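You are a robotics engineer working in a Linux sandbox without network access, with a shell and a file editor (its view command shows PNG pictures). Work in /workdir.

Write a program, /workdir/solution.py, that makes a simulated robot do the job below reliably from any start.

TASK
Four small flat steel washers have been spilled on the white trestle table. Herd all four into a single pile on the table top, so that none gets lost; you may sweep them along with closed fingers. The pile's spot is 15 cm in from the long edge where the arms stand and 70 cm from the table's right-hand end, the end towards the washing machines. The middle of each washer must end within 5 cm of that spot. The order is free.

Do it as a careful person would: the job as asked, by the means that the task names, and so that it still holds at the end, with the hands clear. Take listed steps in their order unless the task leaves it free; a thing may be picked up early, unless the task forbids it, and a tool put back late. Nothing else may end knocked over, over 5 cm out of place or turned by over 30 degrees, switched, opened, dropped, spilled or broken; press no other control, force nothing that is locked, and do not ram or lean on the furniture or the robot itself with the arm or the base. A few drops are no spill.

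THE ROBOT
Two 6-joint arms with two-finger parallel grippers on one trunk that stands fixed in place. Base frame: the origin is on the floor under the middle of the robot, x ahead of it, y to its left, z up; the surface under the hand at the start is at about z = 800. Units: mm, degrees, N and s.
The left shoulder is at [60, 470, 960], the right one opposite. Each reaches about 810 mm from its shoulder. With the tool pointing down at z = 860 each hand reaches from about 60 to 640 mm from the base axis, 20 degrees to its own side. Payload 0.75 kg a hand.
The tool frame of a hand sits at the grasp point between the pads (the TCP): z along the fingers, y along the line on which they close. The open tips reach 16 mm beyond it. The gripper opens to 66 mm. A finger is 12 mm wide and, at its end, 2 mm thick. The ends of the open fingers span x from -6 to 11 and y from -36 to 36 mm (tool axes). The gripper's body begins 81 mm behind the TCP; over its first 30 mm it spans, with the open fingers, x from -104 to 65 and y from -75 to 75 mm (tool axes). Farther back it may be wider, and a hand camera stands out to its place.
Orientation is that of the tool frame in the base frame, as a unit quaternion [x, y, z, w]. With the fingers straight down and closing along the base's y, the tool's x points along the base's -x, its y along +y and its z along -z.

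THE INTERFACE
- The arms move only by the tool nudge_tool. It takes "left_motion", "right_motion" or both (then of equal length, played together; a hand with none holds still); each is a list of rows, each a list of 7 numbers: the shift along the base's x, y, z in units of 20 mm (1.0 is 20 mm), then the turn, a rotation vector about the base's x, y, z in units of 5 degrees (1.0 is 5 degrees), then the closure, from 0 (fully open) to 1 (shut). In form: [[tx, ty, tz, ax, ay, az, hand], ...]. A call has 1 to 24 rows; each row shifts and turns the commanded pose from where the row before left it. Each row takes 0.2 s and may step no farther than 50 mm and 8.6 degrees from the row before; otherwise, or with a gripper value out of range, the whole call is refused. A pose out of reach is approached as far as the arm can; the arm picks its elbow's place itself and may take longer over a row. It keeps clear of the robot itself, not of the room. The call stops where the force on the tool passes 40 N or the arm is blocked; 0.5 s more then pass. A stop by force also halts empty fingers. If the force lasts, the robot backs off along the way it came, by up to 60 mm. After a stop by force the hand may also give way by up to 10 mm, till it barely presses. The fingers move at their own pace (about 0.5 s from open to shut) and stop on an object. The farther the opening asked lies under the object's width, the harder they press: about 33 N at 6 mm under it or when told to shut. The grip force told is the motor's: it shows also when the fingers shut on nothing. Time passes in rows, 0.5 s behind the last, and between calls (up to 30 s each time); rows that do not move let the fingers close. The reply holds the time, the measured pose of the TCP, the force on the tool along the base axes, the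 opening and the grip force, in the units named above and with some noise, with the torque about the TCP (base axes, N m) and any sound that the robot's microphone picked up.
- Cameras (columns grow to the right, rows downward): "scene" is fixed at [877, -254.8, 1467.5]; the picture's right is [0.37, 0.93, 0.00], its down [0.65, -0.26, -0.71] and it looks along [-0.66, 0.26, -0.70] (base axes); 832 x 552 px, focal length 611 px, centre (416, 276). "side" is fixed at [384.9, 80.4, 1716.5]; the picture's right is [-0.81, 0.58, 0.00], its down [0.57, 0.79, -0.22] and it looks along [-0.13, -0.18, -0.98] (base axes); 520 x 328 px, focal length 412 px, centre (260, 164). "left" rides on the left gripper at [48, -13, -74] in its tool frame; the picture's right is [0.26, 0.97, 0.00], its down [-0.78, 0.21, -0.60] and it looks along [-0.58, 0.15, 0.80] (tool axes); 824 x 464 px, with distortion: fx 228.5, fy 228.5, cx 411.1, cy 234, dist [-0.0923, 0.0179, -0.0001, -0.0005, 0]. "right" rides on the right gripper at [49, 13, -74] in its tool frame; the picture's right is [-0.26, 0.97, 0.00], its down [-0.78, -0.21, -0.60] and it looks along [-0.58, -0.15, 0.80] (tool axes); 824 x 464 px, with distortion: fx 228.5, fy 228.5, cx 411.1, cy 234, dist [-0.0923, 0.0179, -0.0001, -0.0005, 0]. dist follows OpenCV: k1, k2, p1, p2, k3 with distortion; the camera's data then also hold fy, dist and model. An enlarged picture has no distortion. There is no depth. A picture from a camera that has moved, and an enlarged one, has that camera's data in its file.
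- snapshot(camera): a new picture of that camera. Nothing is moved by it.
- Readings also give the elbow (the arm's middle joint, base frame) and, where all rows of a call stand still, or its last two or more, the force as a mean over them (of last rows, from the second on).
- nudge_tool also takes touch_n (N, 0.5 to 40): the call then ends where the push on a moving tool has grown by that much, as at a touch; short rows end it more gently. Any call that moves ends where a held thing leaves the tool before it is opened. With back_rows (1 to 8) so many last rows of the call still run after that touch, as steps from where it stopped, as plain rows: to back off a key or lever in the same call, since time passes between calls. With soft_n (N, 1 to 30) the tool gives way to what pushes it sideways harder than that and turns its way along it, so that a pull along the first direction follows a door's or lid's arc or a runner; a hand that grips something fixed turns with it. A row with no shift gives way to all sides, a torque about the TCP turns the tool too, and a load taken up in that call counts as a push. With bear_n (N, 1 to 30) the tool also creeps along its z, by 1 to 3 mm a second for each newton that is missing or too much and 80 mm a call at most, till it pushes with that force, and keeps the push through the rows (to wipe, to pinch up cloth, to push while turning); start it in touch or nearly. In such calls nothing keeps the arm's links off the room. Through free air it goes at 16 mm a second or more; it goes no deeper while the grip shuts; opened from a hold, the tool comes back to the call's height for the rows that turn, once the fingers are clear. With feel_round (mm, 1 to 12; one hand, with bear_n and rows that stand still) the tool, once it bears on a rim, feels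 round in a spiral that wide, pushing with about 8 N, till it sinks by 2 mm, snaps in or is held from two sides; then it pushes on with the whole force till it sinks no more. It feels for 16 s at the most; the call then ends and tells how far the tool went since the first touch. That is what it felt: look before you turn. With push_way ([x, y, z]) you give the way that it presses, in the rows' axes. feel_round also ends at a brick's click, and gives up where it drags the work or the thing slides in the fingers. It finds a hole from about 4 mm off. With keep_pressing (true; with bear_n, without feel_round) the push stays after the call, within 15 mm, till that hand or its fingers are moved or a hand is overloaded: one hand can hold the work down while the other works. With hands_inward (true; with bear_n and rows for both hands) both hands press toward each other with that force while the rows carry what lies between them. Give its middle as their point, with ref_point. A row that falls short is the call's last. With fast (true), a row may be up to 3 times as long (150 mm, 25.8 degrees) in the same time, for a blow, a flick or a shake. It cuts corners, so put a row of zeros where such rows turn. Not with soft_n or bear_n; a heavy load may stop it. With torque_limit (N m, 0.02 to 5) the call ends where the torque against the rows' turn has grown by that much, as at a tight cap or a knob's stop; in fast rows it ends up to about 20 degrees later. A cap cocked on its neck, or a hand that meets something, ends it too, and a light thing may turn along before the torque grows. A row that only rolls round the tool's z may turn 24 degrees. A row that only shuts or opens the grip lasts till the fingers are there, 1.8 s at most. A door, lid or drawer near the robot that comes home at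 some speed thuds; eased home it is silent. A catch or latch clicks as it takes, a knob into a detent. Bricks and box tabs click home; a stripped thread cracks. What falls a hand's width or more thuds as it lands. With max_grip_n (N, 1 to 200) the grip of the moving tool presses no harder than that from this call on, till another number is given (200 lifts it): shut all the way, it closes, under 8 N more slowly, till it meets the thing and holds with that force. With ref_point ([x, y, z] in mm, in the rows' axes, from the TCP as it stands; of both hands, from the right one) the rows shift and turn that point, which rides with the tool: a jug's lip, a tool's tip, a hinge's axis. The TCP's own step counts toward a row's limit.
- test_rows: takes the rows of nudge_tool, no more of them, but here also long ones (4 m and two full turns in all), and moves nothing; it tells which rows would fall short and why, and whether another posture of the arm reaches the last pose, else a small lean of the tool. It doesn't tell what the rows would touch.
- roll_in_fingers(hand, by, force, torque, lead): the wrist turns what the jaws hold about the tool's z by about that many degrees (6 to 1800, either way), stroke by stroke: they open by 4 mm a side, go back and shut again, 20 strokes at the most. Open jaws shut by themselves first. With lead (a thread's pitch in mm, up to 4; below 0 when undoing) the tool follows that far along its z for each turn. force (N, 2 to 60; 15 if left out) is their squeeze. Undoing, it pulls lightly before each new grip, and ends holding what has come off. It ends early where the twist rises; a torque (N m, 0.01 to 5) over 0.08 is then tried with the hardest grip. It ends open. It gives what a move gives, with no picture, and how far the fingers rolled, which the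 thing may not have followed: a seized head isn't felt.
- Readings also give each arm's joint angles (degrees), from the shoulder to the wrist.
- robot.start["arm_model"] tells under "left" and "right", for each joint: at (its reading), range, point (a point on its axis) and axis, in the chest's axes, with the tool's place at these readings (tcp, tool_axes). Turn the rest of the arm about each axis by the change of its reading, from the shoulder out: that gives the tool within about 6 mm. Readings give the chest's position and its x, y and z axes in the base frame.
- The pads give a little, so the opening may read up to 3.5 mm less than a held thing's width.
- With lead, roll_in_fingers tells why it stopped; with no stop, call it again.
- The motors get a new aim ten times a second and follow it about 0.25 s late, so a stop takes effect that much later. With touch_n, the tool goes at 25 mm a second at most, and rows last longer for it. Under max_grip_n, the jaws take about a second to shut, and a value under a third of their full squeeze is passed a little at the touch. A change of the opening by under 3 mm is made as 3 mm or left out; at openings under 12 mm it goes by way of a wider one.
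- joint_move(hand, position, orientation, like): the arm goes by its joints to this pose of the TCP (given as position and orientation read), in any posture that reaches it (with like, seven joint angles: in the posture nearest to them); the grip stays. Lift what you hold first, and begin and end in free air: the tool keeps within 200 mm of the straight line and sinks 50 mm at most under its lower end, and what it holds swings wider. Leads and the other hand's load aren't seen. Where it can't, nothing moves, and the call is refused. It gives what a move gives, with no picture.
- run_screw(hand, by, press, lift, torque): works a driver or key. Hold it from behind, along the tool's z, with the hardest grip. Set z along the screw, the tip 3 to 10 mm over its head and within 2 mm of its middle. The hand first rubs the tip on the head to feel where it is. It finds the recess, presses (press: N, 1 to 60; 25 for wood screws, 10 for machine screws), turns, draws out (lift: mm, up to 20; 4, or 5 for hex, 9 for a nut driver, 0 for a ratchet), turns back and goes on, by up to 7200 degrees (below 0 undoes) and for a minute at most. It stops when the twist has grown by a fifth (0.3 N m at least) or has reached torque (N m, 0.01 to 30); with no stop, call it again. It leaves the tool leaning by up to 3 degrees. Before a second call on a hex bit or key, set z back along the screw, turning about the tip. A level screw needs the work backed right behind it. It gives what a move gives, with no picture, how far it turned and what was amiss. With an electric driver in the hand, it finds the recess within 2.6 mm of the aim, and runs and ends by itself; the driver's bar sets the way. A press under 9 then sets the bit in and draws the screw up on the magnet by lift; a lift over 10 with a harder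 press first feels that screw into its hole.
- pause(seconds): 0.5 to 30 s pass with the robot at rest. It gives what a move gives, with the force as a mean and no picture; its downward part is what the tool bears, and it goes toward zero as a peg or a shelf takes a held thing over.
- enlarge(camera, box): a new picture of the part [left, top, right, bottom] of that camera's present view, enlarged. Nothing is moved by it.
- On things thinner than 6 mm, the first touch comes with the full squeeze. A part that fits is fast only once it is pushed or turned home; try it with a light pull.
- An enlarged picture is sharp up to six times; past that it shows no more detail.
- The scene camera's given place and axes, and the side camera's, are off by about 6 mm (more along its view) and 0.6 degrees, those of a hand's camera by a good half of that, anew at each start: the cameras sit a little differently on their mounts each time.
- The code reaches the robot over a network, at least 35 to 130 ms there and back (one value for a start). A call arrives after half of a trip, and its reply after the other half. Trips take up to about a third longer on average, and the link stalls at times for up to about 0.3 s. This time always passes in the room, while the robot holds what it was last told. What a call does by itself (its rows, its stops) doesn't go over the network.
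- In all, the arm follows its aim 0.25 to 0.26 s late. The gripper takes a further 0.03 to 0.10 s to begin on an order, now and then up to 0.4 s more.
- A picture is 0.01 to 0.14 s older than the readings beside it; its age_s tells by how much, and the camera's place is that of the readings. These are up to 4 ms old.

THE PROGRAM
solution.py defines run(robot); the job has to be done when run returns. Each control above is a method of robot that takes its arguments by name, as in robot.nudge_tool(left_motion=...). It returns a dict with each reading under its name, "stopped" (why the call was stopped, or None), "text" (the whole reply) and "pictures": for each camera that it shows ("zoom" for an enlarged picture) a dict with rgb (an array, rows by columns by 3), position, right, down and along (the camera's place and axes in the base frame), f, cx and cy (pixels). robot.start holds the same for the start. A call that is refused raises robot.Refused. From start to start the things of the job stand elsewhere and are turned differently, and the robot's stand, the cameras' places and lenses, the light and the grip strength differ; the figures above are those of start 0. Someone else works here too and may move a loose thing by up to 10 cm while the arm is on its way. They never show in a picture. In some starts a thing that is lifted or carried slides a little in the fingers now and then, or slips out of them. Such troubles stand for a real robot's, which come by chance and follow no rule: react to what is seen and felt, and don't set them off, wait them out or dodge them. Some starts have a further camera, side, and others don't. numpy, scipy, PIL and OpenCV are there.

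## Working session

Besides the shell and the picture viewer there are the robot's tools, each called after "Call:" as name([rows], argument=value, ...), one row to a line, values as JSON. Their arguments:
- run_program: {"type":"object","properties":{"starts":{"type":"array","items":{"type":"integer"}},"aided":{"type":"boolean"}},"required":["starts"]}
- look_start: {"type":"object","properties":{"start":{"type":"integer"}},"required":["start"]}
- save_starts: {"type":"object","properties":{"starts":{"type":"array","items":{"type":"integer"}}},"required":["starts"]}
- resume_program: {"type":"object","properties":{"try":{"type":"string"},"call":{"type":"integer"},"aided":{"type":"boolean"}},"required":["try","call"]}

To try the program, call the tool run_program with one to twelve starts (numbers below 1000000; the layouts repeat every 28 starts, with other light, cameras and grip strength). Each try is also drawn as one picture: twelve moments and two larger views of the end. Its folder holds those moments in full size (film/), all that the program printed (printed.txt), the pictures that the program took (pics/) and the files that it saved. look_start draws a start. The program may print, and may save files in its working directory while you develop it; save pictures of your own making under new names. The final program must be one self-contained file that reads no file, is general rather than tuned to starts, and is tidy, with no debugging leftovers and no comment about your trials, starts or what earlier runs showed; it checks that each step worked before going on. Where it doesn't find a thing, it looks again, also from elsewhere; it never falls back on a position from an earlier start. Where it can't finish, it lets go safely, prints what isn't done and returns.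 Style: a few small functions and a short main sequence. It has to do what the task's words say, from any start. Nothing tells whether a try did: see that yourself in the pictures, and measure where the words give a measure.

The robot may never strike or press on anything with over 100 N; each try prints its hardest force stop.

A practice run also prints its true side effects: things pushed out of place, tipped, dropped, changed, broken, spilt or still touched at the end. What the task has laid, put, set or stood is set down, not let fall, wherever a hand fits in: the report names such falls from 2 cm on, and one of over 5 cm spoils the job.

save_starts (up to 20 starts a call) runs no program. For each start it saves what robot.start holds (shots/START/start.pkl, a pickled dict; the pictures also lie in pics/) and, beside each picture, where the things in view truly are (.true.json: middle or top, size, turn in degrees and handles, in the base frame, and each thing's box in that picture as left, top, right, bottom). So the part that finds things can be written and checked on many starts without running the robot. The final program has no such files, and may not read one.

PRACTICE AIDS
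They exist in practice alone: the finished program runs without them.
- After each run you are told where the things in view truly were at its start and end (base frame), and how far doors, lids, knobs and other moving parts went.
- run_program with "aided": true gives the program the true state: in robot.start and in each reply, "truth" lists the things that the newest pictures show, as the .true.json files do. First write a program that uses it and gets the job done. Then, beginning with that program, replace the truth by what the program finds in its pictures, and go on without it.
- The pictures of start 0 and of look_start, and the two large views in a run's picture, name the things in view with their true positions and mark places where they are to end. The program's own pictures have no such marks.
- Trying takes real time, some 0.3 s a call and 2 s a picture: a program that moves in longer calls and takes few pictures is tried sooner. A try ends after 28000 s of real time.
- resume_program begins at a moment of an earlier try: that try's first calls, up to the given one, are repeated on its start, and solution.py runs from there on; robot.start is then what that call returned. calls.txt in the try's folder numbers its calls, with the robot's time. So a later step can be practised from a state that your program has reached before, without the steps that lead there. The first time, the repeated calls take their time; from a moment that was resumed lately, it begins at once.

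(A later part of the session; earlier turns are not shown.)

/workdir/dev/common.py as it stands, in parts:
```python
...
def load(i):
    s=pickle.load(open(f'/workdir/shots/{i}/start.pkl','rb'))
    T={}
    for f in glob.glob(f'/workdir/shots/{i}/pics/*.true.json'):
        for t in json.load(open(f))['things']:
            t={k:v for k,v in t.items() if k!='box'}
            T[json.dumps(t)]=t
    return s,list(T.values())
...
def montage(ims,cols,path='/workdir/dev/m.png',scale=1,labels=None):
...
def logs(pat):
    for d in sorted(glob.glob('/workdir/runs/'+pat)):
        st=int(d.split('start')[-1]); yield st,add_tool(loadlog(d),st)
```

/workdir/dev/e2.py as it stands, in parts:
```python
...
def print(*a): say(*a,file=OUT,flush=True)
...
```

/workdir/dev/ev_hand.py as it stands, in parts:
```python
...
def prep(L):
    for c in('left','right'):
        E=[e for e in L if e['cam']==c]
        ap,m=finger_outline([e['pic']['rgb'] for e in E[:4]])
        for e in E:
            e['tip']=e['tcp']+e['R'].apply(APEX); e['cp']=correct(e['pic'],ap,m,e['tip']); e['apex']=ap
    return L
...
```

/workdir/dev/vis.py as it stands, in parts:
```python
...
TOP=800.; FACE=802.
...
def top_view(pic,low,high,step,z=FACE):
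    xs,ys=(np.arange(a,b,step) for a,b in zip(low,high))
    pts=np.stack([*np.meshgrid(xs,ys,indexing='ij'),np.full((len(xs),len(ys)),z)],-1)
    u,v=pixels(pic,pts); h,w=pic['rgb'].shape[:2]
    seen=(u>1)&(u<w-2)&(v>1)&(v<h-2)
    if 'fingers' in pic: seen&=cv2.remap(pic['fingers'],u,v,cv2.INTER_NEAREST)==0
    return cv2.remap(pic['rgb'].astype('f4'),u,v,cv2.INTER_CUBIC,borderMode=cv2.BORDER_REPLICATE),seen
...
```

```bash
cd /workdir; ls; ls dev runs; cat dev/e2.py
```

```text
dev
pics
runs
shots
solution.py
start0
dev:
common.py
e1.py
e2.py
ev_fixed.py
ev_hand.py
lib0.py
m.png
m_right.png
m_scene0.png
m_scene1.png
m_side.png
vis.py

runs:
002_start0
003_start0
006_start0
006_start15
007_start10
007_start11
007_start16
007_start3
007_start5
007_start58
007_start6
007_start63
007_start7
007_start8
import numpy as np, cv2, pickle
from scipy.spatial.transform import Rotation as Rot, Slerp
np.set_printoptions(precision=1,suppress=True,linewidth=200)
DOWN=Rot.from_quat([0,1,0,0]); TIP=np.array([0,0,17.]); TOP=800; HIGH=1020
SHOULDER={'left':np.array([60,470.]),'right':np.array([60,-470.])}
PARK={'left':(300,330),'right':(300,-330)}
LOG=[]; OUT=open('out.txt','w'); say=print
def print(*a): say(*a,file=OUT,flush=True)
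def unit(v): return v/max(np.linalg.norm(v),1e-9)
def turn(lean):
    s=np.linalg.norm(lean)
    return Rot.from_rotvec(unit(np.array([-lean[1],lean[0],0.]))*np.arcsin(s))*DOWN
class Arm:
    def __init__(s,robot,side): s.robot,s.side,s.r=robot,side,robot.start
    @property
    def rot(s): return Rot.from_quat(s.r[s.side+'_orientation'])
    @property
    def tip(s): return s.r[s.side+'_position']+s.rot.apply(TIP)
    def play(s,rows,**kw):
        for i in range(0,len(rows),24):
            s.r=s.robot.nudge_tool(**{s.side+'_motion':[[float(v) for v in r]+[1.0] for r in rows[i:i+24]]},**kw)
            if s.r['stopped']: print('STOP',s.r['stopped']); return False
        return True
    def move(s,tip,lean=(0,0),step=35,hold=1,**kw):
        R0,R1,p0=s.rot,turn(np.array(lean,float)),s.tip
        rv=(R1*R0.inv()).as_rotvec(degrees=True)
        n=int(max(1,np.ceil(np.linalg.norm(tip-p0)/step),np.ceil(np.linalg.norm(rv)/5)))
        tcp=[p0+(tip-p0)*k/n-(Rot.from_rotvec(rv*k/n,degrees=True)*R0).apply(TIP) for k in range(n+1)]
        rows=[[*(d/20),*(rv/n/5)] for d in np.diff(tcp,axis=0)]+[[0]*6]*hold
        ok=s.play(rows,**kw)
        print(f'  {s.side} move',np.array(tip,float),np.round(np.array(lean)*100),'err',s.tip-tip,'rot',(s.rot*R1.inv()).as_rotvec(degrees=True),'F',s.r[s.side+'_ft_force'])
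        return ok
    def travel(s,xy,lean=(0,0)):
        if s.tip[2]<HIGH-30: s.move(np.r_[s.tip[:2],HIGH],reach_lean(s.side,s.tip[:2],z=HIGH),hold=0)
        s.move(np.r_[xy,HIGH],reach_lean(s.side,np.array(xy),lean,HIGH))
def reach_lean(side,xy,lean=(0,0),z=TOP):
    lean=np.array(lean,float)
    for _ in range(40):
        out=xy+217*lean-SHOULDER[side]; up=z+217*np.sqrt(1-lean@lean)-960
        if np.hypot(np.linalg.norm(out),up)<580 or lean@lean>0.5: break
        lean=lean-unit(out)*0.02
    return lean
def snap(robot,cam,label):
    r=robot.snapshot(camera=cam); p=dict(r['pictures'][cam])
    W=[(*t['centre'],t['size'][0],t['tilt']) for t in r['truth'] if 'washer' in t['name']]
    p['png']=cv2.imencode('.png',p.pop('rgb'))[1]
    LOG.append(dict(label=label,cam=cam,pic=p,W=W,table=TABLE,read={k:v for k,v in r.items() if k not in('pictures','text')}))
    return W
def run(robot):
    global TABLE
    rng=np.random.default_rng(int(abs(robot.start['left_position'][0])*10))
    TABLE=[t for t in robot.start['truth'] if 'top' in t][0]['top']
    edge,end=TABLE[0]-400,TABLE[1]-725; spot=np.array([edge+150,end+700.])
    radio=np.array([edge+78,end+220.])
    def lean_at(side,xy):
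        d=xy-np.clip(xy,radio-[60,130],radio+[60,130]); n=np.linalg.norm(d)
        return reach_lean(side,xy,unit(d)*np.clip((115-n)/120,0,0.6))
    A={h:Arm(robot,h) for h in SHOULDER}; L,R=A['left'],A['right']
    for a in A.values(): a.play([[0]*6]*3); a.travel(PARK[a.side])
    for c in robot.start['pictures']: snap(robot,c,'park')
    R.travel((240,-100)); snap(robot,'right','edgehigh')
    R.move(np.array([edge+50+rng.uniform(-10,10),-100,850.])); snap(robot,'right','edgelow')
    R.travel((480,-200)); snap(robot,'right','survey')
    R.travel((edge+240,-740)); snap(robot,'right','endhigh')
    y=end+rng.uniform(-15,15)
    R.move(np.array([edge+240,y,860.])); snap(robot,'right','endlow')
    R.travel(PARK['right'])
    L.travel((480,150)); snap(robot,'left','survey')
    L.travel((240,120)); W=snap(robot,'left','survey')
    L.travel(PARK['left'])
    W0=[w for w in W]
    slots=[unit(np.array(v,float)) for v in [(1,1),(1,-1),(-1,-1),(-1,1)]]
    act=None
    for k in range(7):
        W=snap(robot,'scene','between'); print('W',np.array(W)[:,:2].tolist())
        stray=sorted([w for w in W if np.linalg.norm(w[:2]-spot)>35],key=lambda w:np.linalg.norm(w[:2]-spot))
        if not stray: break
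        w=stray[0]; p=np.array(w[:2])
        side=min(SHOULDER,key=lambda h:max(np.linalg.norm(p-SHOULDER[h]),np.linalg.norm(spot-SHOULDER[h])))
        a=A[side]
        if act and act is not a: act.travel(PARK[act.side])
        act=a; lean=lean_at(side,p); n=np.r_[rng.normal(0,7,2),0]
        a.travel(p,lean); a.move(np.r_[p,TOP+80]+n,lean); snap(robot,side,'hover80')
        a.move(np.r_[p,TOP+25]+n/3,lean); W=snap(robot,side,'hover25')
        p=min((np.array(v[:2]) for v in W),key=lambda v:np.linalg.norm(v-p))
        a.move(np.r_[p,TOP+3],lean,step=6,hold=0)
        for i in range(2):
            a.play([[0]*6]*8,bear_n=5,push_way=[0,0,-1]); print('   bear',a.tip,a.r[side+'_mean force'])
        snap(robot,side,'down')
        free=[s for s in slots if all(np.linalg.norm(v[:2]-spot-s*20)>14 for v in W)]
        s=max(free or slots,key=lambda s:s@(p-spot))
        a0=np.arctan2(*(p-spot)[::-1]); da=(np.arctan2(s[1],s[0])-a0+np.pi)%(2*np.pi)-np.pi
        way=[spot+65*np.array([np.cos(t),np.sin(t)]) for t in a0+np.linspace(0,da,2+int(abs(da)>1))]+[spot+s*(w[3]/2+26),spot+s*(w[3]/2+6)]
        off=a.tip[:2]-p
        for q in way:
            a.move(np.r_[q+off,a.tip[2]],lean_at(side,q),step=10,bear_n=5,push_way=[0,0,-1])
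        W=snap(robot,side,'dragged'); print('   aim',way[-1],'got',min((np.array(v[:2]) for v in W),key=lambda v:np.linalg.norm(v-way[-1])))
        lean=lean_at(side,q)
        a.move(np.r_[a.tip[:2],TOP+100],reach_lean(side,q,z=TOP+100)); W=snap(robot,side,'after80'); print('   after lift',min((np.array(v[:2]) for v in W),key=lambda v:np.linalg.norm(v-way[-1])))
    act.travel(spot+[20,0],reach_lean(act.side,spot)); snap(robot,act.side,'pile')
    act.travel(PARK[act.side]); W=snap(robot,'scene','end')
    say('MOVED',[(e['label'],np.array(e['W'])[:,:2].tolist()) for d,e in zip(LOG,LOG[1:]) if e['label'] not in('dragged','after80') and len(d['W'])==len(e['W']) and max(min(np.hypot(a[0]-b[0],a[1]-b[1]) for a in d['W']) for b in e['W'])>8]); say('RESULT',[round(float(np.linalg.norm(w[:2]-spot))) for w in W])
    pickle.dump(LOG,open('log.pkl','wb'))
```

```bash
cd /workdir; cat dev/vis.py; cat dev/common.py; cat dev/ev_hand.py; cat dev/ev_fixed.py
```

```text
import numpy as np, cv2
from scipy import ndimage, signal
from scipy.spatial.transform import Rotation as Rot
TOP=800.; FACE=802.
def pixels(pic,pts):
    d=pts-pic['position']; depth=d@pic['along']
    x,y=(d@pic[a]/np.maximum(depth,1) for a in('right','down'))
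    r2=x*x+y*y; k1,k2=pic.get('dist',(0,0))[:2]; g=1+k1*r2+k2*r2*r2
    u,v=pic['cx']+pic['f']*g*x,pic['cy']+pic['f']*g*y
    return np.where(depth>1,u,-1).astype('f4'),v.astype('f4')
def top_view(pic,low,high,step,z=FACE):
    xs,ys=(np.arange(a,b,step) for a,b in zip(low,high))
    pts=np.stack([*np.meshgrid(xs,ys,indexing='ij'),np.full((len(xs),len(ys)),z)],-1)
    u,v=pixels(pic,pts); h,w=pic['rgb'].shape[:2]
    seen=(u>1)&(u<w-2)&(v>1)&(v<h-2)
    if 'fingers' in pic: seen&=cv2.remap(pic['fingers'],u,v,cv2.INTER_NEAREST)==0
    return cv2.remap(pic['rgb'].astype('f4'),u,v,cv2.INTER_CUBIC,borderMode=cv2.BORDER_REPLICATE),seen
def find_apex(rgb):
    g=cv2.GaussianBlur(rgb.max(2),(0,0),1.0)
    h,w=g.shape; lab,_=ndimage.label(ndimage.binary_opening(g<0.45*np.percentile(g,85),np.ones((3,3))))
    m=lab==lab[int(h*.55),w//2-25]
    win=m[140:260,w//2-45:w//2+45]; v=np.nonzero(win.any(1))[0][0]
    return np.array([w//2-45+np.nonzero(win[v:v+2])[1].mean(),140+v]),m

APEX=np.array([7,0,17.])
def finger_outline(shots):
    """shots: rgb pictures of one hand camera"""
    light=np.max([g/np.percentile(g,85) for g in (cv2.GaussianBlur(s.max(2),(0,0),1.0) for s in shots)],0)
    h,w=light.shape
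    lab,_=ndimage.label(ndimage.binary_opening(light<0.5,np.ones((3,3))))
    m=lab==np.bincount(lab[lab>0]).argmax()
    m=np.maximum.accumulate(m,0)
    v=m.any(1).argmax()
    return np.array([np.nonzero(m[v:v+2])[1].mean(),v]),cv2.dilate(m.astype('u1'),np.ones((7,7)))
def correct(pic,apex_px,mask,tip):
    x,y=(apex_px-[pic['cx'],pic['cy']])/pic['f']
    ray=pic['along']+x*pic['right']+y*pic['down']
    return dict(pic,fingers=mask,position=tip-ray*((tip-pic['position'])@ray)/(ray@ray))
def ring_kernel(r,step,width):
    n=int((r+2*width)/step)+1; a=np.arange(-n,n+1)*step; z=a[:,None]+1j*a[None]
    k=np.exp(-0.5*((abs(z)-r)/width)**2); k/=k.sum()
    return k,k*np.exp(-2j*np.angle(z))
PAR=dict(sig=0.8,blur=0.7,eps=2.0,width=0.5,hole=3.6)
def ring_maps(pic,low,high,step):
    img,seen=top_view(pic,low,high,step)
    img=cv2.GaussianBlur(img,(0,0),PAR['sig'])
    gx,gy=np.gradient(img,axis=(0,1)); g=gx+1j*gy
    f=lambda a:cv2.GaussianBlur(a,(0,0),PAR['blur'])
    z=(g*g).sum(2); e=f((abs(g)**2).sum(2)); z=f(z.real.copy())+1j*f(z.imag.copy())
    noise=max(np.median(e[seen]) if seen.any() else 1,0.3)
    q=(z/(e+PAR['eps']*noise)*seen).astype('c8')
    def conv(a,k): return cv2.filter2D(a.astype('f4'),-1,k.astype('f4'),borderType=cv2.BORDER_CONSTANT)
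    def ring(r):
        k,kq=ring_kernel(r,step,PAR['width']*step)
        vis=conv(seen,k)
        return (conv(q.real,kq.real)-conv(q.imag,kq.imag))/np.maximum(vis,0.5),vis
    radii=np.arange(9,20.1,step*0.7)
    S=np.array([ring(r)[0] for r in radii])
    hole=ndimage.maximum_filter(np.max([ring(r)[0] for r in(PAR['hole']-.4,PAR['hole']+.4)],0),3)
    return img,seen,S.max(0),radii[S.argmax(0)],hole
def rings(pic,low,high,step,thr=0.15):
    img,seen,rim,rad,hole=ring_maps(pic,low,high,step)
    pk=(rim==ndimage.maximum_filter(rim,int(12/step)*2+1))&(rim>thr)
    out=[]; white=np.percentile(img[seen].min(1),75) if seen.any() else 1
    for i,j in zip(*np.nonzero(pk)):
        t=np.linspace(0,2*np.pi,32,endpoint=False); r=(rad[i,j]+5)/step
        ii=np.clip((i+r*np.cos(t)).astype(int),0,img.shape[0]-1); jj=np.clip((j+r*np.sin(t)).astype(int),0,img.shape[1]-1)
        s=seen[ii,jj]; sur=np.median(img[ii,jj].min(1)[s])/white if s.any() else 0
        out.append((low[0]+i*step,low[1]+j*step,rad[i,j],rim[i,j],hole[i,j],sur,s.mean()))
    return np.array(out).reshape(-1,7)
import pickle,json,glob,numpy as np,os
def load(i):
    s=pickle.load(open(f'/workdir/shots/{i}/start.pkl','rb'))
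    T={}
    for f in glob.glob(f'/workdir/shots/{i}/pics/*.true.json'):
        for t in json.load(open(f))['things']:
            t={k:v for k,v in t.items() if k!='box'}
            T[json.dumps(t)]=t
    return s,list(T.values())
import cv2
from scipy.spatial.transform import Rotation as Rot
def project(p,P):
    P=np.atleast_2d(np.asarray(P,float)); d=P-p['position']
    z=d@p['along']; x=d@p['right']/z; y=d@p['down']/z
    if 'dist' in p:
        k1,k2,p1,p2,k3=p['dist']; r2=x*x+y*y; g=1+k1*r2+k2*r2**2+k3*r2**3
        x,y=x*g+2*p1*x*y+p2*(r2+2*x*x), y*g+p1*(r2+2*y*y)+2*p2*x*y
    return np.c_[p['cx']+p['f']*x,p['cy']+p.get('fy',p['f'])*y]
def loadlog(d):
    L=pickle.load(open(f'{d}/log.pkl','rb'))
    for e in L: e['pic']['rgb']=cv2.imdecode(e['pic']['png'],1)
    return L
def montage(ims,cols,path='/workdir/dev/m.png',scale=1,labels=None):
    ims=[cv2.resize(i,None,fx=scale,fy=scale,interpolation=cv2.INTER_AREA if scale<1 else cv2.INTER_LINEAR) for i in ims]
    ims=[np.dstack([i]*3) if i.ndim==2 else i for i in ims]
    h=max(i.shape[0] for i in ims); w=max(i.shape[1] for i in ims)
    M=np.zeros((h*((len(ims)+cols-1)//cols),w*cols,3),np.uint8)
    for k,i in enumerate(ims):
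        y,x=(k//cols)*h,(k%cols)*w; M[y:y+i.shape[0],x:x+i.shape[1]]=np.clip(i,0,255)
        if labels: cv2.putText(M,str(labels[k]),(x+2,y+12),0,0.42,(255,0,0),1)
    cv2.imwrite(path,M[...,::-1])
def camrot(p): 
    u,_,vt=np.linalg.svd(np.c_[p['right'],p['down'],p['along']]); return u@vt
def add_tool(L,st):
    s=load(st)[0]
    for e in L:
        c=e['cam']
        if c in('left','right'):
            p0=s['pictures'][c]; C0=camrot(p0); C=camrot(e['pic'])
            e['R']=Rot.from_matrix(C@C0.T)*Rot.from_quat(s[c+'_orientation'])
            e['tcp']=e['pic']['position']+C@C0.T@(s[c+'_position']-p0['position'])
    return L
def logs(pat):
    for d in sorted(glob.glob('/workdir/runs/'+pat)):
        st=int(d.split('start')[-1]); yield st,add_tool(loadlog(d),st)
import sys,time; sys.path.insert(0,'/workdir/dev')
from common import *; from vis import *
np.set_printoptions(precision=2,suppress=True,linewidth=200)
def prep(L):
    for c in('left','right'):
        E=[e for e in L if e['cam']==c]
        ap,m=finger_outline([e['pic']['rgb'] for e in E[:4]])
        for e in E:
            e['tip']=e['tcp']+e['R'].apply(APEX); e['cp']=correct(e['pic'],ap,m,e['tip']); e['apex']=ap
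    return L
if __name__=='__main__':
  TP={};FP={};ims={}
  for st,L in logs('00[67]*'):
    prep(L)
    for n,e in enumerate(L):
        if 'cp' not in e or e['label'] in('endhigh','endlow','endhigh2','edgelow'): continue
        p=e['cp']; t=e['tip']; lab=e['label']
        if lab in('park','survey','edgehigh'): lab='high'; lo,hi,step=(max(t[0]-100,190),t[1]-250),(t[0]+250,t[1]+250),1.0; tol=45
        elif lab in('pile',): lo,hi,step=t[:2]-90,t[:2]+90,1.0; tol=30
        elif lab in('hover80','after80'): lo,hi,step=t[:2]-90,t[:2]+90,0.7; tol=22
        else: lo,hi,step=t[:2]-50,t[:2]+50,0.5; tol=17
        D=rings(p,lo,hi,step); used=np.zeros(len(D),bool)
        W=np.array(e['W'])
        for w in W:
            if not(np.all(w[:2]>np.array(lo)+20) and np.all(w[:2]<np.array(hi)-20)): continue
            vis=top_view(p,w[:2]-14,w[:2]+14,1)[1].mean()
            if vis<(0.3 if lab in('down','dragged','hover25') else 0.99): continue
            d=np.linalg.norm(D[:,:2]-w[:2],axis=1); c=np.nonzero((d<tol)&~used)[0]
            if len(c): k=c[np.argmax(D[c,3]-d[c]*0.012-abs(D[c,2]-w[3]/2)*.04)]; used[k]=True; TP.setdefault(lab,[]).append((st,n,w[3],*(D[k,:2]-w[:2]),*D[k,2:]))
            else: TP.setdefault(lab,[]).append((st,n,w[3],0,0,0,0,0,0,0))
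        FP.setdefault(lab,[]).extend((st,n,*d) for d in D[~used] if np.linalg.norm(W[:,:2]-d[:2],axis=1).min()>tol+5)
  for lab in TP:
    T=np.array(TP[lab]);F=np.array(FP[lab])
    print('==',lab,len(T),'rim',np.percentile(T[:,6],[1,5,10,25,50]),'hole',np.percentile(T[:,7],[1,5,10,25,50]),'sur',np.percentile(T[:,8],[1,5,50]),'err',T[:,3:5].mean(0),T[:,3:5].std(0),'r',np.percentile(T[:,5]*2/T[:,2],[5,50,95]))
    print(T[np.argsort(T[:,6])[:4]])
    F=F[(F[:,7]>0.5)]; print('FP',len(F)); print(F[np.argsort(-F[:,5])[:4]])
  pickle.dump((TP,FP),open('/tmp/hand.pkl','wb'))
import sys,time; sys.path.insert(0,'/workdir/dev')
from common import *; from vis import *
np.set_printoptions(precision=2,suppress=True,linewidth=200)
res={}
for cam in('scene','side'):
    TP=[];FP=[]
    for i in sorted(map(int,os.listdir('/workdir/shots'))):
        s,T=load(i); p=s['pictures'][cam]; tb=[t for t in T if 'top' in t][0]['top']
        W=np.array([t['centre'][:2]+t['size'][:1] for t in json.load(open(f'/workdir/shots/{i}/pics/000_{cam}.true.json'))['things'] if 'washer' in t['name'] and 'box' in t])
        D=rings(p,(tb[0]-410,-500),(720,420),1.0 if cam=='scene' else 1.5)
        used=np.zeros(len(D),bool)
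        for w in W:
            d=np.linalg.norm(D[:,:2]-w[:2],axis=1); c=np.nonzero(d<24)[0]
            if len(c): k=c[np.argmax(D[c,3]-d[c]*0.005)]; used[k]=True; TP.append((i,*w,*(D[k,:2]-w[:2]),*D[k,2:]))
            else: TP.append((i,*w,0,0,0,0,0,0,0))
        FP+=[(i,*d) for d in D[~used]]
    TP=np.array(TP);FP=np.array(FP); res[cam]=TP,FP
    print(cam,len(TP),'rim pct',np.percentile(TP[:,7],[1,5,10,25,50]),'hole',np.percentile(TP[:,8],[1,5,10,25,50]),'sur',np.percentile(TP[:,9],[1,5,50]),'err',np.percentile(np.hypot(TP[:,4],TP[:,5]),[50,90,99]),TP[:,4:6].std(0))
    print(TP[np.argsort(TP[:,7])[:8]])
    F=FP[FP[:,6]>0.6]; print('FP',len(F)); print(F[np.argsort(-F[:,4])[:10]])
pickle.dump(res,open('/tmp/fixed.pkl','wb'))
```

View /workdir/start0/pics/000_scene.png

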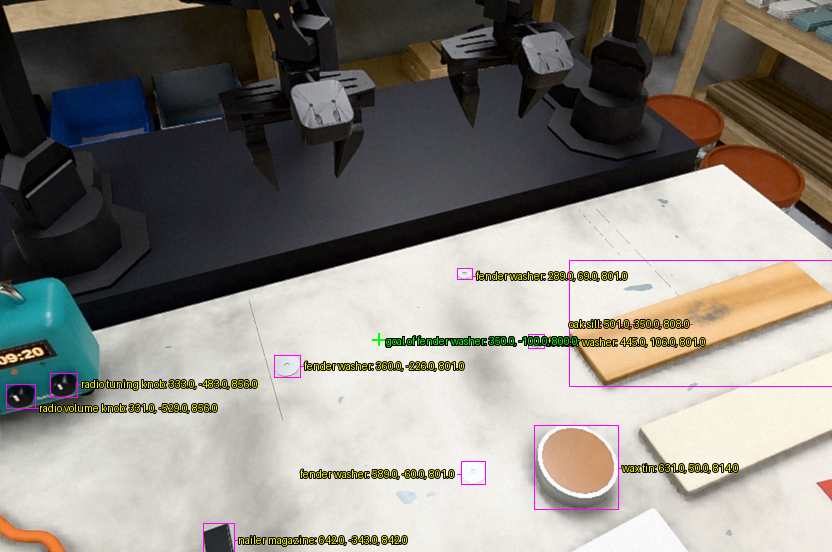

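```bash
cd /workdir; cat > /tmp/a.py <<'E'
import sys; sys.path.insert(0,'/workdir/dev')
from common import *
ims=[];lab=[]
for st,L in logs('007*'):
    if st in (10,63,16,5):
        for e in L:
            if e['label'] in('edgehigh','edgelow','endhigh','endlow'): ims.append(e['pic']['rgb']); lab.append(f"{st} {e['label']}")
montage(ims,4,scale=0.5,labels=lab)
E
python3 /tmp/a.py
```

```text
(no output)
```

View /workdir/dev/m.png

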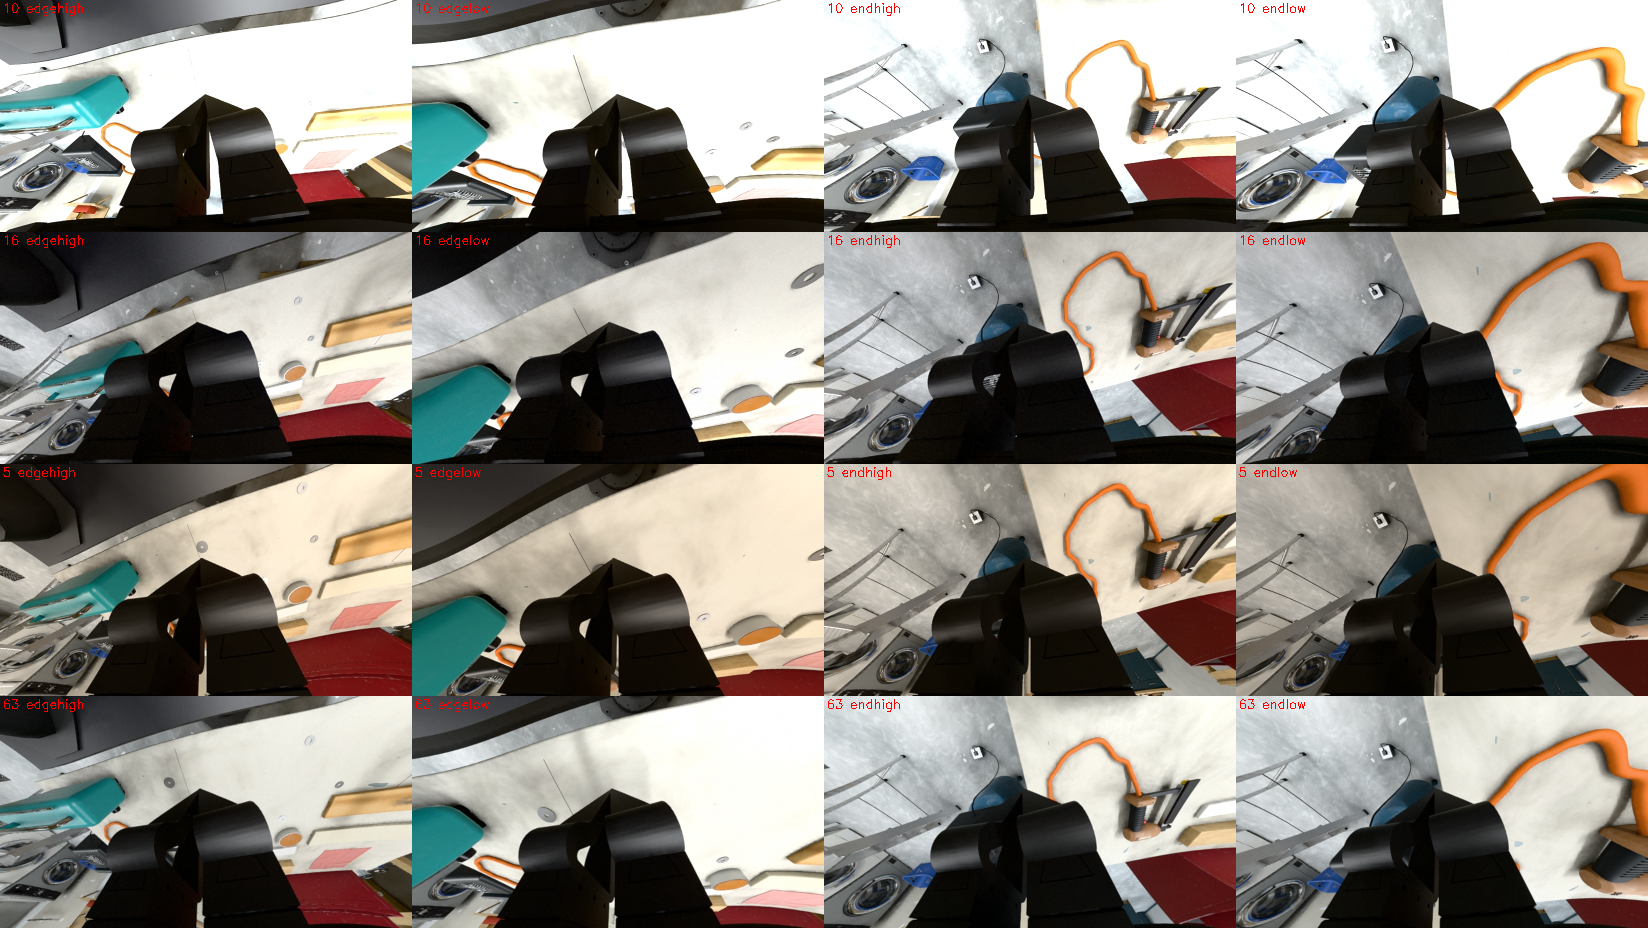

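```bash
cd /workdir; cat > /tmp/a.py <<'E'
import sys; sys.path.insert(0,'/workdir/dev')
from common import *; from vis import *; from ev_hand import prep
ims=[];lab=[];D=[]
for st,L in logs('007*'):
    prep(L)
    for e in L:
        if e['label'] in('edgehigh','edgelow','endhigh','endlow'):
            D.append((st,e['label'],e['cp'],e['tip'],e['table']))
pickle.dump(D,open('/tmp/edges.pkl','wb'))
for l in('edgehigh','edgelow','endhigh','endlow'):
  for st,ll,p,t,tb in D:
    if ll!=l: continue
    if l=='edgehigh': lo,hi,s=(100,-260),(420,60),2
    if l=='edgelow': lo,hi,s=(tb[0]-480,-180),(tb[0]-320,-20),1
    if l=='endhigh': lo,hi,s=(t[0]-200,-900),(t[0]+120,-580),2
    if l=='endlow': lo,hi,s=(t[0]-140,t[1]-80),(t[0]+20,t[1]+80),1
    im,seen=top_view(p,lo,hi,s,800); im[~seen]*=0.3
    if 'edge' in l: im[int((tb[0]-400-lo[0])/s),::6]=(255,0,0)
    else: im[::6,int((tb[1]-725-lo[1])/s)]=(255,0,0)
    ims.append(im); lab.append(st)
montage(ims,10,labels=lab)
E
python3 /tmp/a.py
```

```text
(no output)
```

View /workdir/dev/m.png

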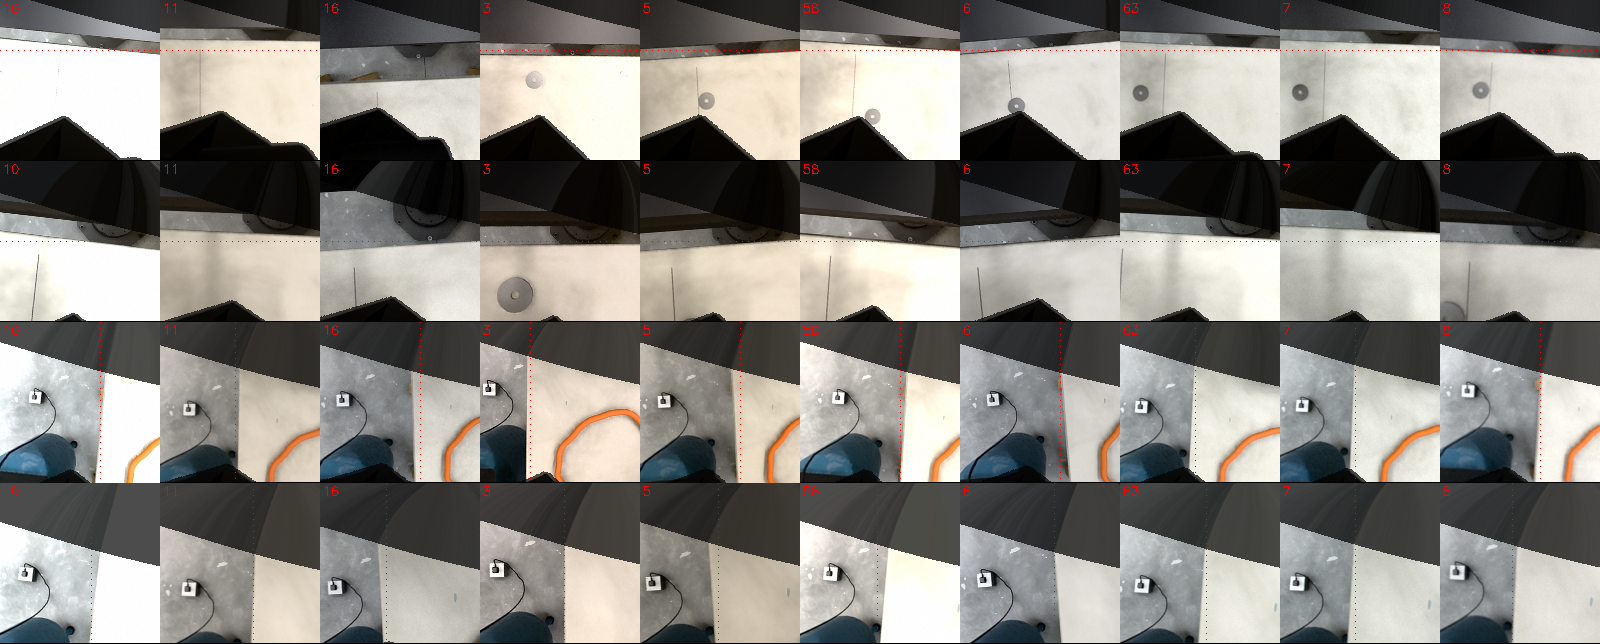

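```bash
cd /workdir; cat >> dev/vis.py <<'E'

def border(pic,low,high,step,axis,at):
    """Where the white top begins along axis."""
    img,seen=top_view(pic,low,high,step,TOP)
    g=np.log(ndimage.median_filter(img.min(2).clip(0),5)+10)
    if axis: g,seen=g.T,seen.T
    ok=seen[4:]&seen[:-4]
    rise=np.clip((g[4:]-g[:-4])/0.12,-1,1)*ok
    n,m=rise.shape
    across=low[1-axis]+step*np.arange(m)-at
    S=[]
    slopes=np.linspace(-.16,.16,33)
    for s in slopes:
        rows=np.arange(n)[:,None]+s*across/step
        cols=np.broadcast_to(np.arange(m),rows.shape)
        a,b=(ndimage.map_coordinates(v.astype('f4'),[rows,cols],order=1).sum(1) for v in (rise,ok))
        S.append(a/np.maximum(b,0.4*m))
    S=ndimage.uniform_filter1d(np.array(S),3,axis=1)
    best=S.max(0)
    pk=np.nonzero((best==ndimage.maximum_filter1d(best,9))&(best>0.3))[0]
    return [(low[axis]+(i+2)*step,best[i],slopes[S[:,i].argmax()]) for i in pk]
E
cat > /tmp/a.py <<'E'
import sys,time; sys.path.insert(0,'/workdir/dev')
from common import *; from vis import *
np.set_printoptions(precision=2,suppress=True,linewidth=200)
D=pickle.load(open('/tmp/edges.pkl','rb'))
for l in('edgehigh','edgelow','endhigh','endlow'):
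  print(l)
  for st,ll,p,t,tb in D:
    if ll!=l: continue
    e,n=tb[0]-400,tb[1]-725
    if l=='edgehigh': r=border(p,(120,-220),(330,20),2,0,t[1]);tr=e
    if l=='edgelow': r=border(p,(e-40,-170),(e+40,-30),1,0,t[1]);tr=e
    if l=='endhigh': r=border(p,(t[0]-120,-900),(t[0]+40,-600),2,1,t[0]-40);tr=n
    if l=='endlow': r=border(p,(t[0]-80,t[1]-50),(t[0],t[1]+50),1,1,t[0]);tr=n
    print(st,[(round(a-tr),round(float(b),2),round(float(c),2)) for a,b,c in r])
E
python3 /tmp/a.py
```

```text
edgehigh
10 [(-38, 0.34, 0.0), (-26, 0.5, 0.16), (-8, 1.0, 0.1)]
11 [(-38, 0.79, 0.07), (-20, 1.0, 0.0)]
16 [(-56, 0.79, 0.0), (-44, 0.64, 0.13), (12, 1.0, -0.05)]
3 [(10, 1.0, 0.0), (12, 1.0, 0.0)]
5 [(12, 1.0, -0.06)]
58 [(-8, 1.0, 0.06)]
6 [(-4, 1.0, -0.08)]
63 [(-28, 0.72, 0.1), (-10, 1.0, 0.03)]
7 [(-34, 0.8, 0.1), (-14, 1.0, 0.03)]
8 [(6, 1.0, 0.05)]
edgelow
10 [(-20, 1.0, 0.11), (0, 1.0, 0.11)]
11 [(-28, 1.0, 0.04), (-8, 1.0, 0.03)]
16 [(-14, 0.58, 0.0), (5, 1.0, -0.06)]
3 [(-26, 0.35, -0.01), (-14, 0.9, 0.03), (5, 1.0, 0.0)]
5 [(-25, 0.44, -0.09), (-12, 0.88, -0.03), (4, 1.0, -0.09)]
58 [(-18, 0.81, 0.14), (1, 1.0, 0.08)]
6 [(-21, 0.87, -0.07), (1, 1.0, -0.09)]
63 [(-25, 1.0, 0.05), (-6, 1.0, 0.05)]
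7 [(-29, 0.97, 0.07), (-11, 1.0, 0.04)]
8 [(-15, 0.95, 0.05), (4, 1.0, 0.04)]
endhigh
10 [(6, 1.0, -0.08)]
11 [(-68, 0.31, -0.15), (8, 0.96, 0.0)]
16 [(-134, 0.32, -0.09), (-16, 1.0, 0.06)]
3 [(-8, 1.0, 0.0), (-6, 1.0, 0.0)]
5 [(-132, 0.36, -0.11), (-14, 1.0, 0.07)]
58 [(-104, 0.31, -0.16), (10, 1.0, -0.03)]
6 [(-114, 0.33, 0.0), (8, 1.0, 0.09)]
63 [(-84, 0.31, -0.16), (-6, 1.0, -0.04)]
7 [(-82, 0.31, -0.16), (-6, 1.0, -0.04)]
8 [(-2, 1.0, -0.08), (0, 1.0, -0.06)]
endlow
10 [(0, 1.0, -0.13)]
11 [(-56, 0.4, -0.16), (-1, 1.0, -0.04)]
16 [(-4, 1.0, 0.06)]
3 [(0, 1.0, -0.01), (1, 1.0, 0.0)]
5 [(-4, 1.0, 0.07)]
58 [(5, 1.0, -0.08)]
6 [(-62, 0.44, -0.09), (5, 1.0, 0.07), (6, 1.0, 0.09)]
63 [(-55, 0.34, -0.13), (-47, 0.37, 0.16), (-7, 1.0, -0.06)]
7 [(-43, 0.31, -0.04), (-27, 0.3, 0.16), (-7, 1.0, -0.07), (-6, 1.0, -0.05)]
8 [(-30, 0.31, -0.06), (0, 1.0, -0.05)]
```

```bash
cd /workdir; cat > /tmp/a.py <<'E'
import sys,time; sys.path.insert(0,'/workdir/dev')
from common import *
M=np.full((2*700,1500,3),255,np.uint8)[:900,:1400].copy()
def px(x,y): return (int((y+50)*1.0),int((x+100)*1.2))
for i in range(20):
    s,T=load(i); tb=[t for t in T if 'top' in t][0]['top']; e,n=tb[0]-400,tb[1]-725
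    W=sorted({(round(t['centre'][0]-e),round(t['centre'][1]-n),round(t['size'][0])) for t in T if 'washer' in t['name']})
    print(i,(e,n),W)
    for w in W: cv2.circle(M,px(*w[:2]),w[2]//2,(0,0,0),1); cv2.putText(M,str(i),px(w[0],w[1]+14),0,0.4,(255,0,0))
    for t in T:
        if 'washer' in t['name'] or 'centre' not in t: continue
        c=t['centre']; 
        if i==0: print(t)
        b=cv2.boxPoints(((c[0]-e,c[1]-n),t['size'][:2],t.get('turn',0)))
        cv2.polylines(M,[np.array([px(*p) for p in b])],True,(0,150,0))
cv2.circle(M,px(150,700),50,(0,0,255)); cv2.line(M,px(0,0),px(0,1450),(0,0,0))
cv2.imwrite('dev/m.png',M[...,::-1])
E
python3 /tmp/a.py
```

```text
0 (200.0, -800.0) [(89, 869, 22), (160, 574, 34), (245, 906, 22), (389, 740, 28)]
{'name': 'radio tuning knob', 'centre': [333.0, -483.0, 856.0], 'handles': [[334.0, -483.0, 856.0]], 'moves': 'turns', 'axis': [-1.0, 0.04, 0.0], 'pivot': [324.0, -482.0, 856.0], 'now': 0.0, 'shut_open': [0.0, 270.0]}Traceback (most recent call last):
  File "/tmp/a.py", line 14, in <module>
    b=cv2.boxPoints(((c[0]-e,c[1]-n),t['size'][:2],t.get('turn',0)))
                                     ~^^^^^^^^
KeyError: 'size'
```

View /workdir/dev/m.png

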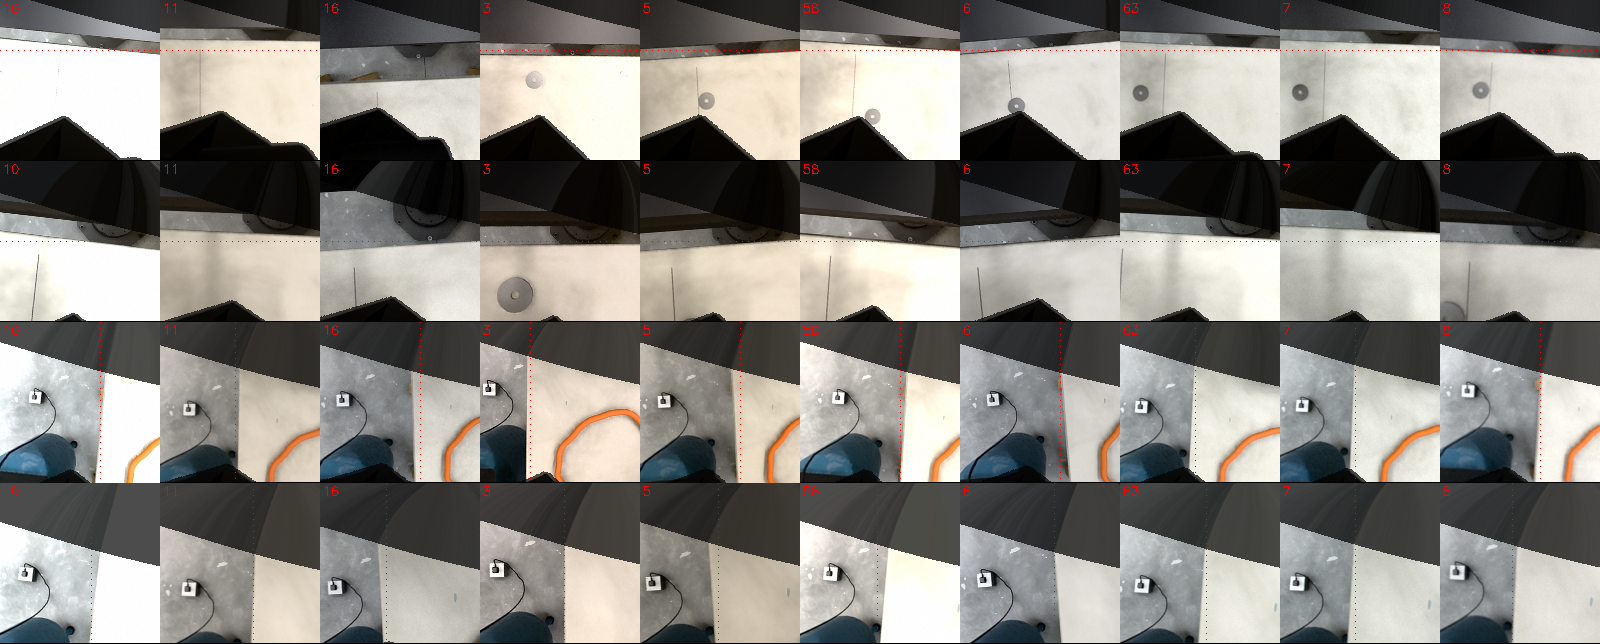

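```bash
cd /workdir; sed -i "s/or 'centre' not in t: continue/or 'centre' not in t or 'size' not in t: continue/" /tmp/a.py; python3 /tmp/a.py | cut -c1-220
```

```text
0 (200.0, -800.0) [(89, 869, 22), (160, 574, 34), (245, 906, 22), (389, 740, 28)]
{'name': 'oak sill', 'centre': [501.0, 350.0, 808.0], 'size': [400.0, 90.0, 16.0], 'yaw': -90.0, 'tilt': 0, 'foot_top_z': [800.0, 816.0]}
{'name': 'wax tin', 'centre': [631.0, 50.0, 814.0], 'size': [90.0, 90.0, 29.0], 'yaw': -90.0, 'tilt': 0, 'foot_top_z': [800.0, 829.0]}
1 (200.0, -750.0) [(36, 593, 34), (68, 782, 22), (114, 887, 22), (333, 763, 28)]
2 (200.0, -700.0) [(104, 851, 22), (148, 592, 34), (231, 871, 22), (347, 814, 28)]
3 (200.0, -800.0) [(38, 841, 22), (49, 659, 34), (82, 984, 22), (278, 701, 28)]
4 (200.0, -750.0) [(34, 820, 22), (77, 445, 34), (214, 863, 22), (239, 710, 28)]
5 (200.0, -700.0) [(23, 830, 22), (89, 566, 34), (159, 881, 22), (263, 730, 28)]
6 (200.0, -700.0) [(65, 810, 22), (111, 558, 34), (227, 852, 22), (249, 719, 28)]
7 (200.0, -750.0) [(60, 874, 22), (105, 501, 34), (193, 998, 22), (303, 852, 28)]
8 (200.0, -700.0) [(78, 531, 34), (97, 896, 22), (129, 911, 22), (189, 812, 28)]
9 (200.0, -800.0) [(78, 529, 34), (118, 867, 22), (151, 911, 22), (186, 783, 28)]
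10 (200.0, -700.0) [(175, 830, 22), (192, 604, 34), (228, 919, 22), (256, 793, 28)]
11 (200.0, -750.0) [(70, 401, 34), (76, 793, 22), (177, 912, 22), (303, 773, 28)]
12 (200.0, -750.0) [(51, 825, 22), (54, 707, 34), (91, 849, 22), (226, 779, 28)]
13 (200.0, -750.0) [(49, 686, 34), (97, 817, 22), (153, 940, 22), (275, 763, 28)]
14 (200.0, -750.0) [(104, 428, 34), (135, 830, 22), (230, 974, 22), (277, 695, 28)]
15 (200.0, -750.0) [(69, 778, 22), (105, 388, 34), (135, 888, 22), (265, 756, 28)]
16 (250.0, -700.0) [(74, 839, 22), (85, 564, 34), (217, 902, 22), (278, 723, 28)]
17 (200.0, -750.0) [(36, 826, 22), (163, 523, 34), (270, 915, 22), (287, 763, 28)]
18 (200.0, -750.0) [(54, 534, 34), (95, 833, 22), (160, 901, 22), (193, 812, 28)]
19 (200.0, -750.0) [(50, 642, 34), (72, 791, 22), (147, 941, 22), (241, 740, 28)]
```

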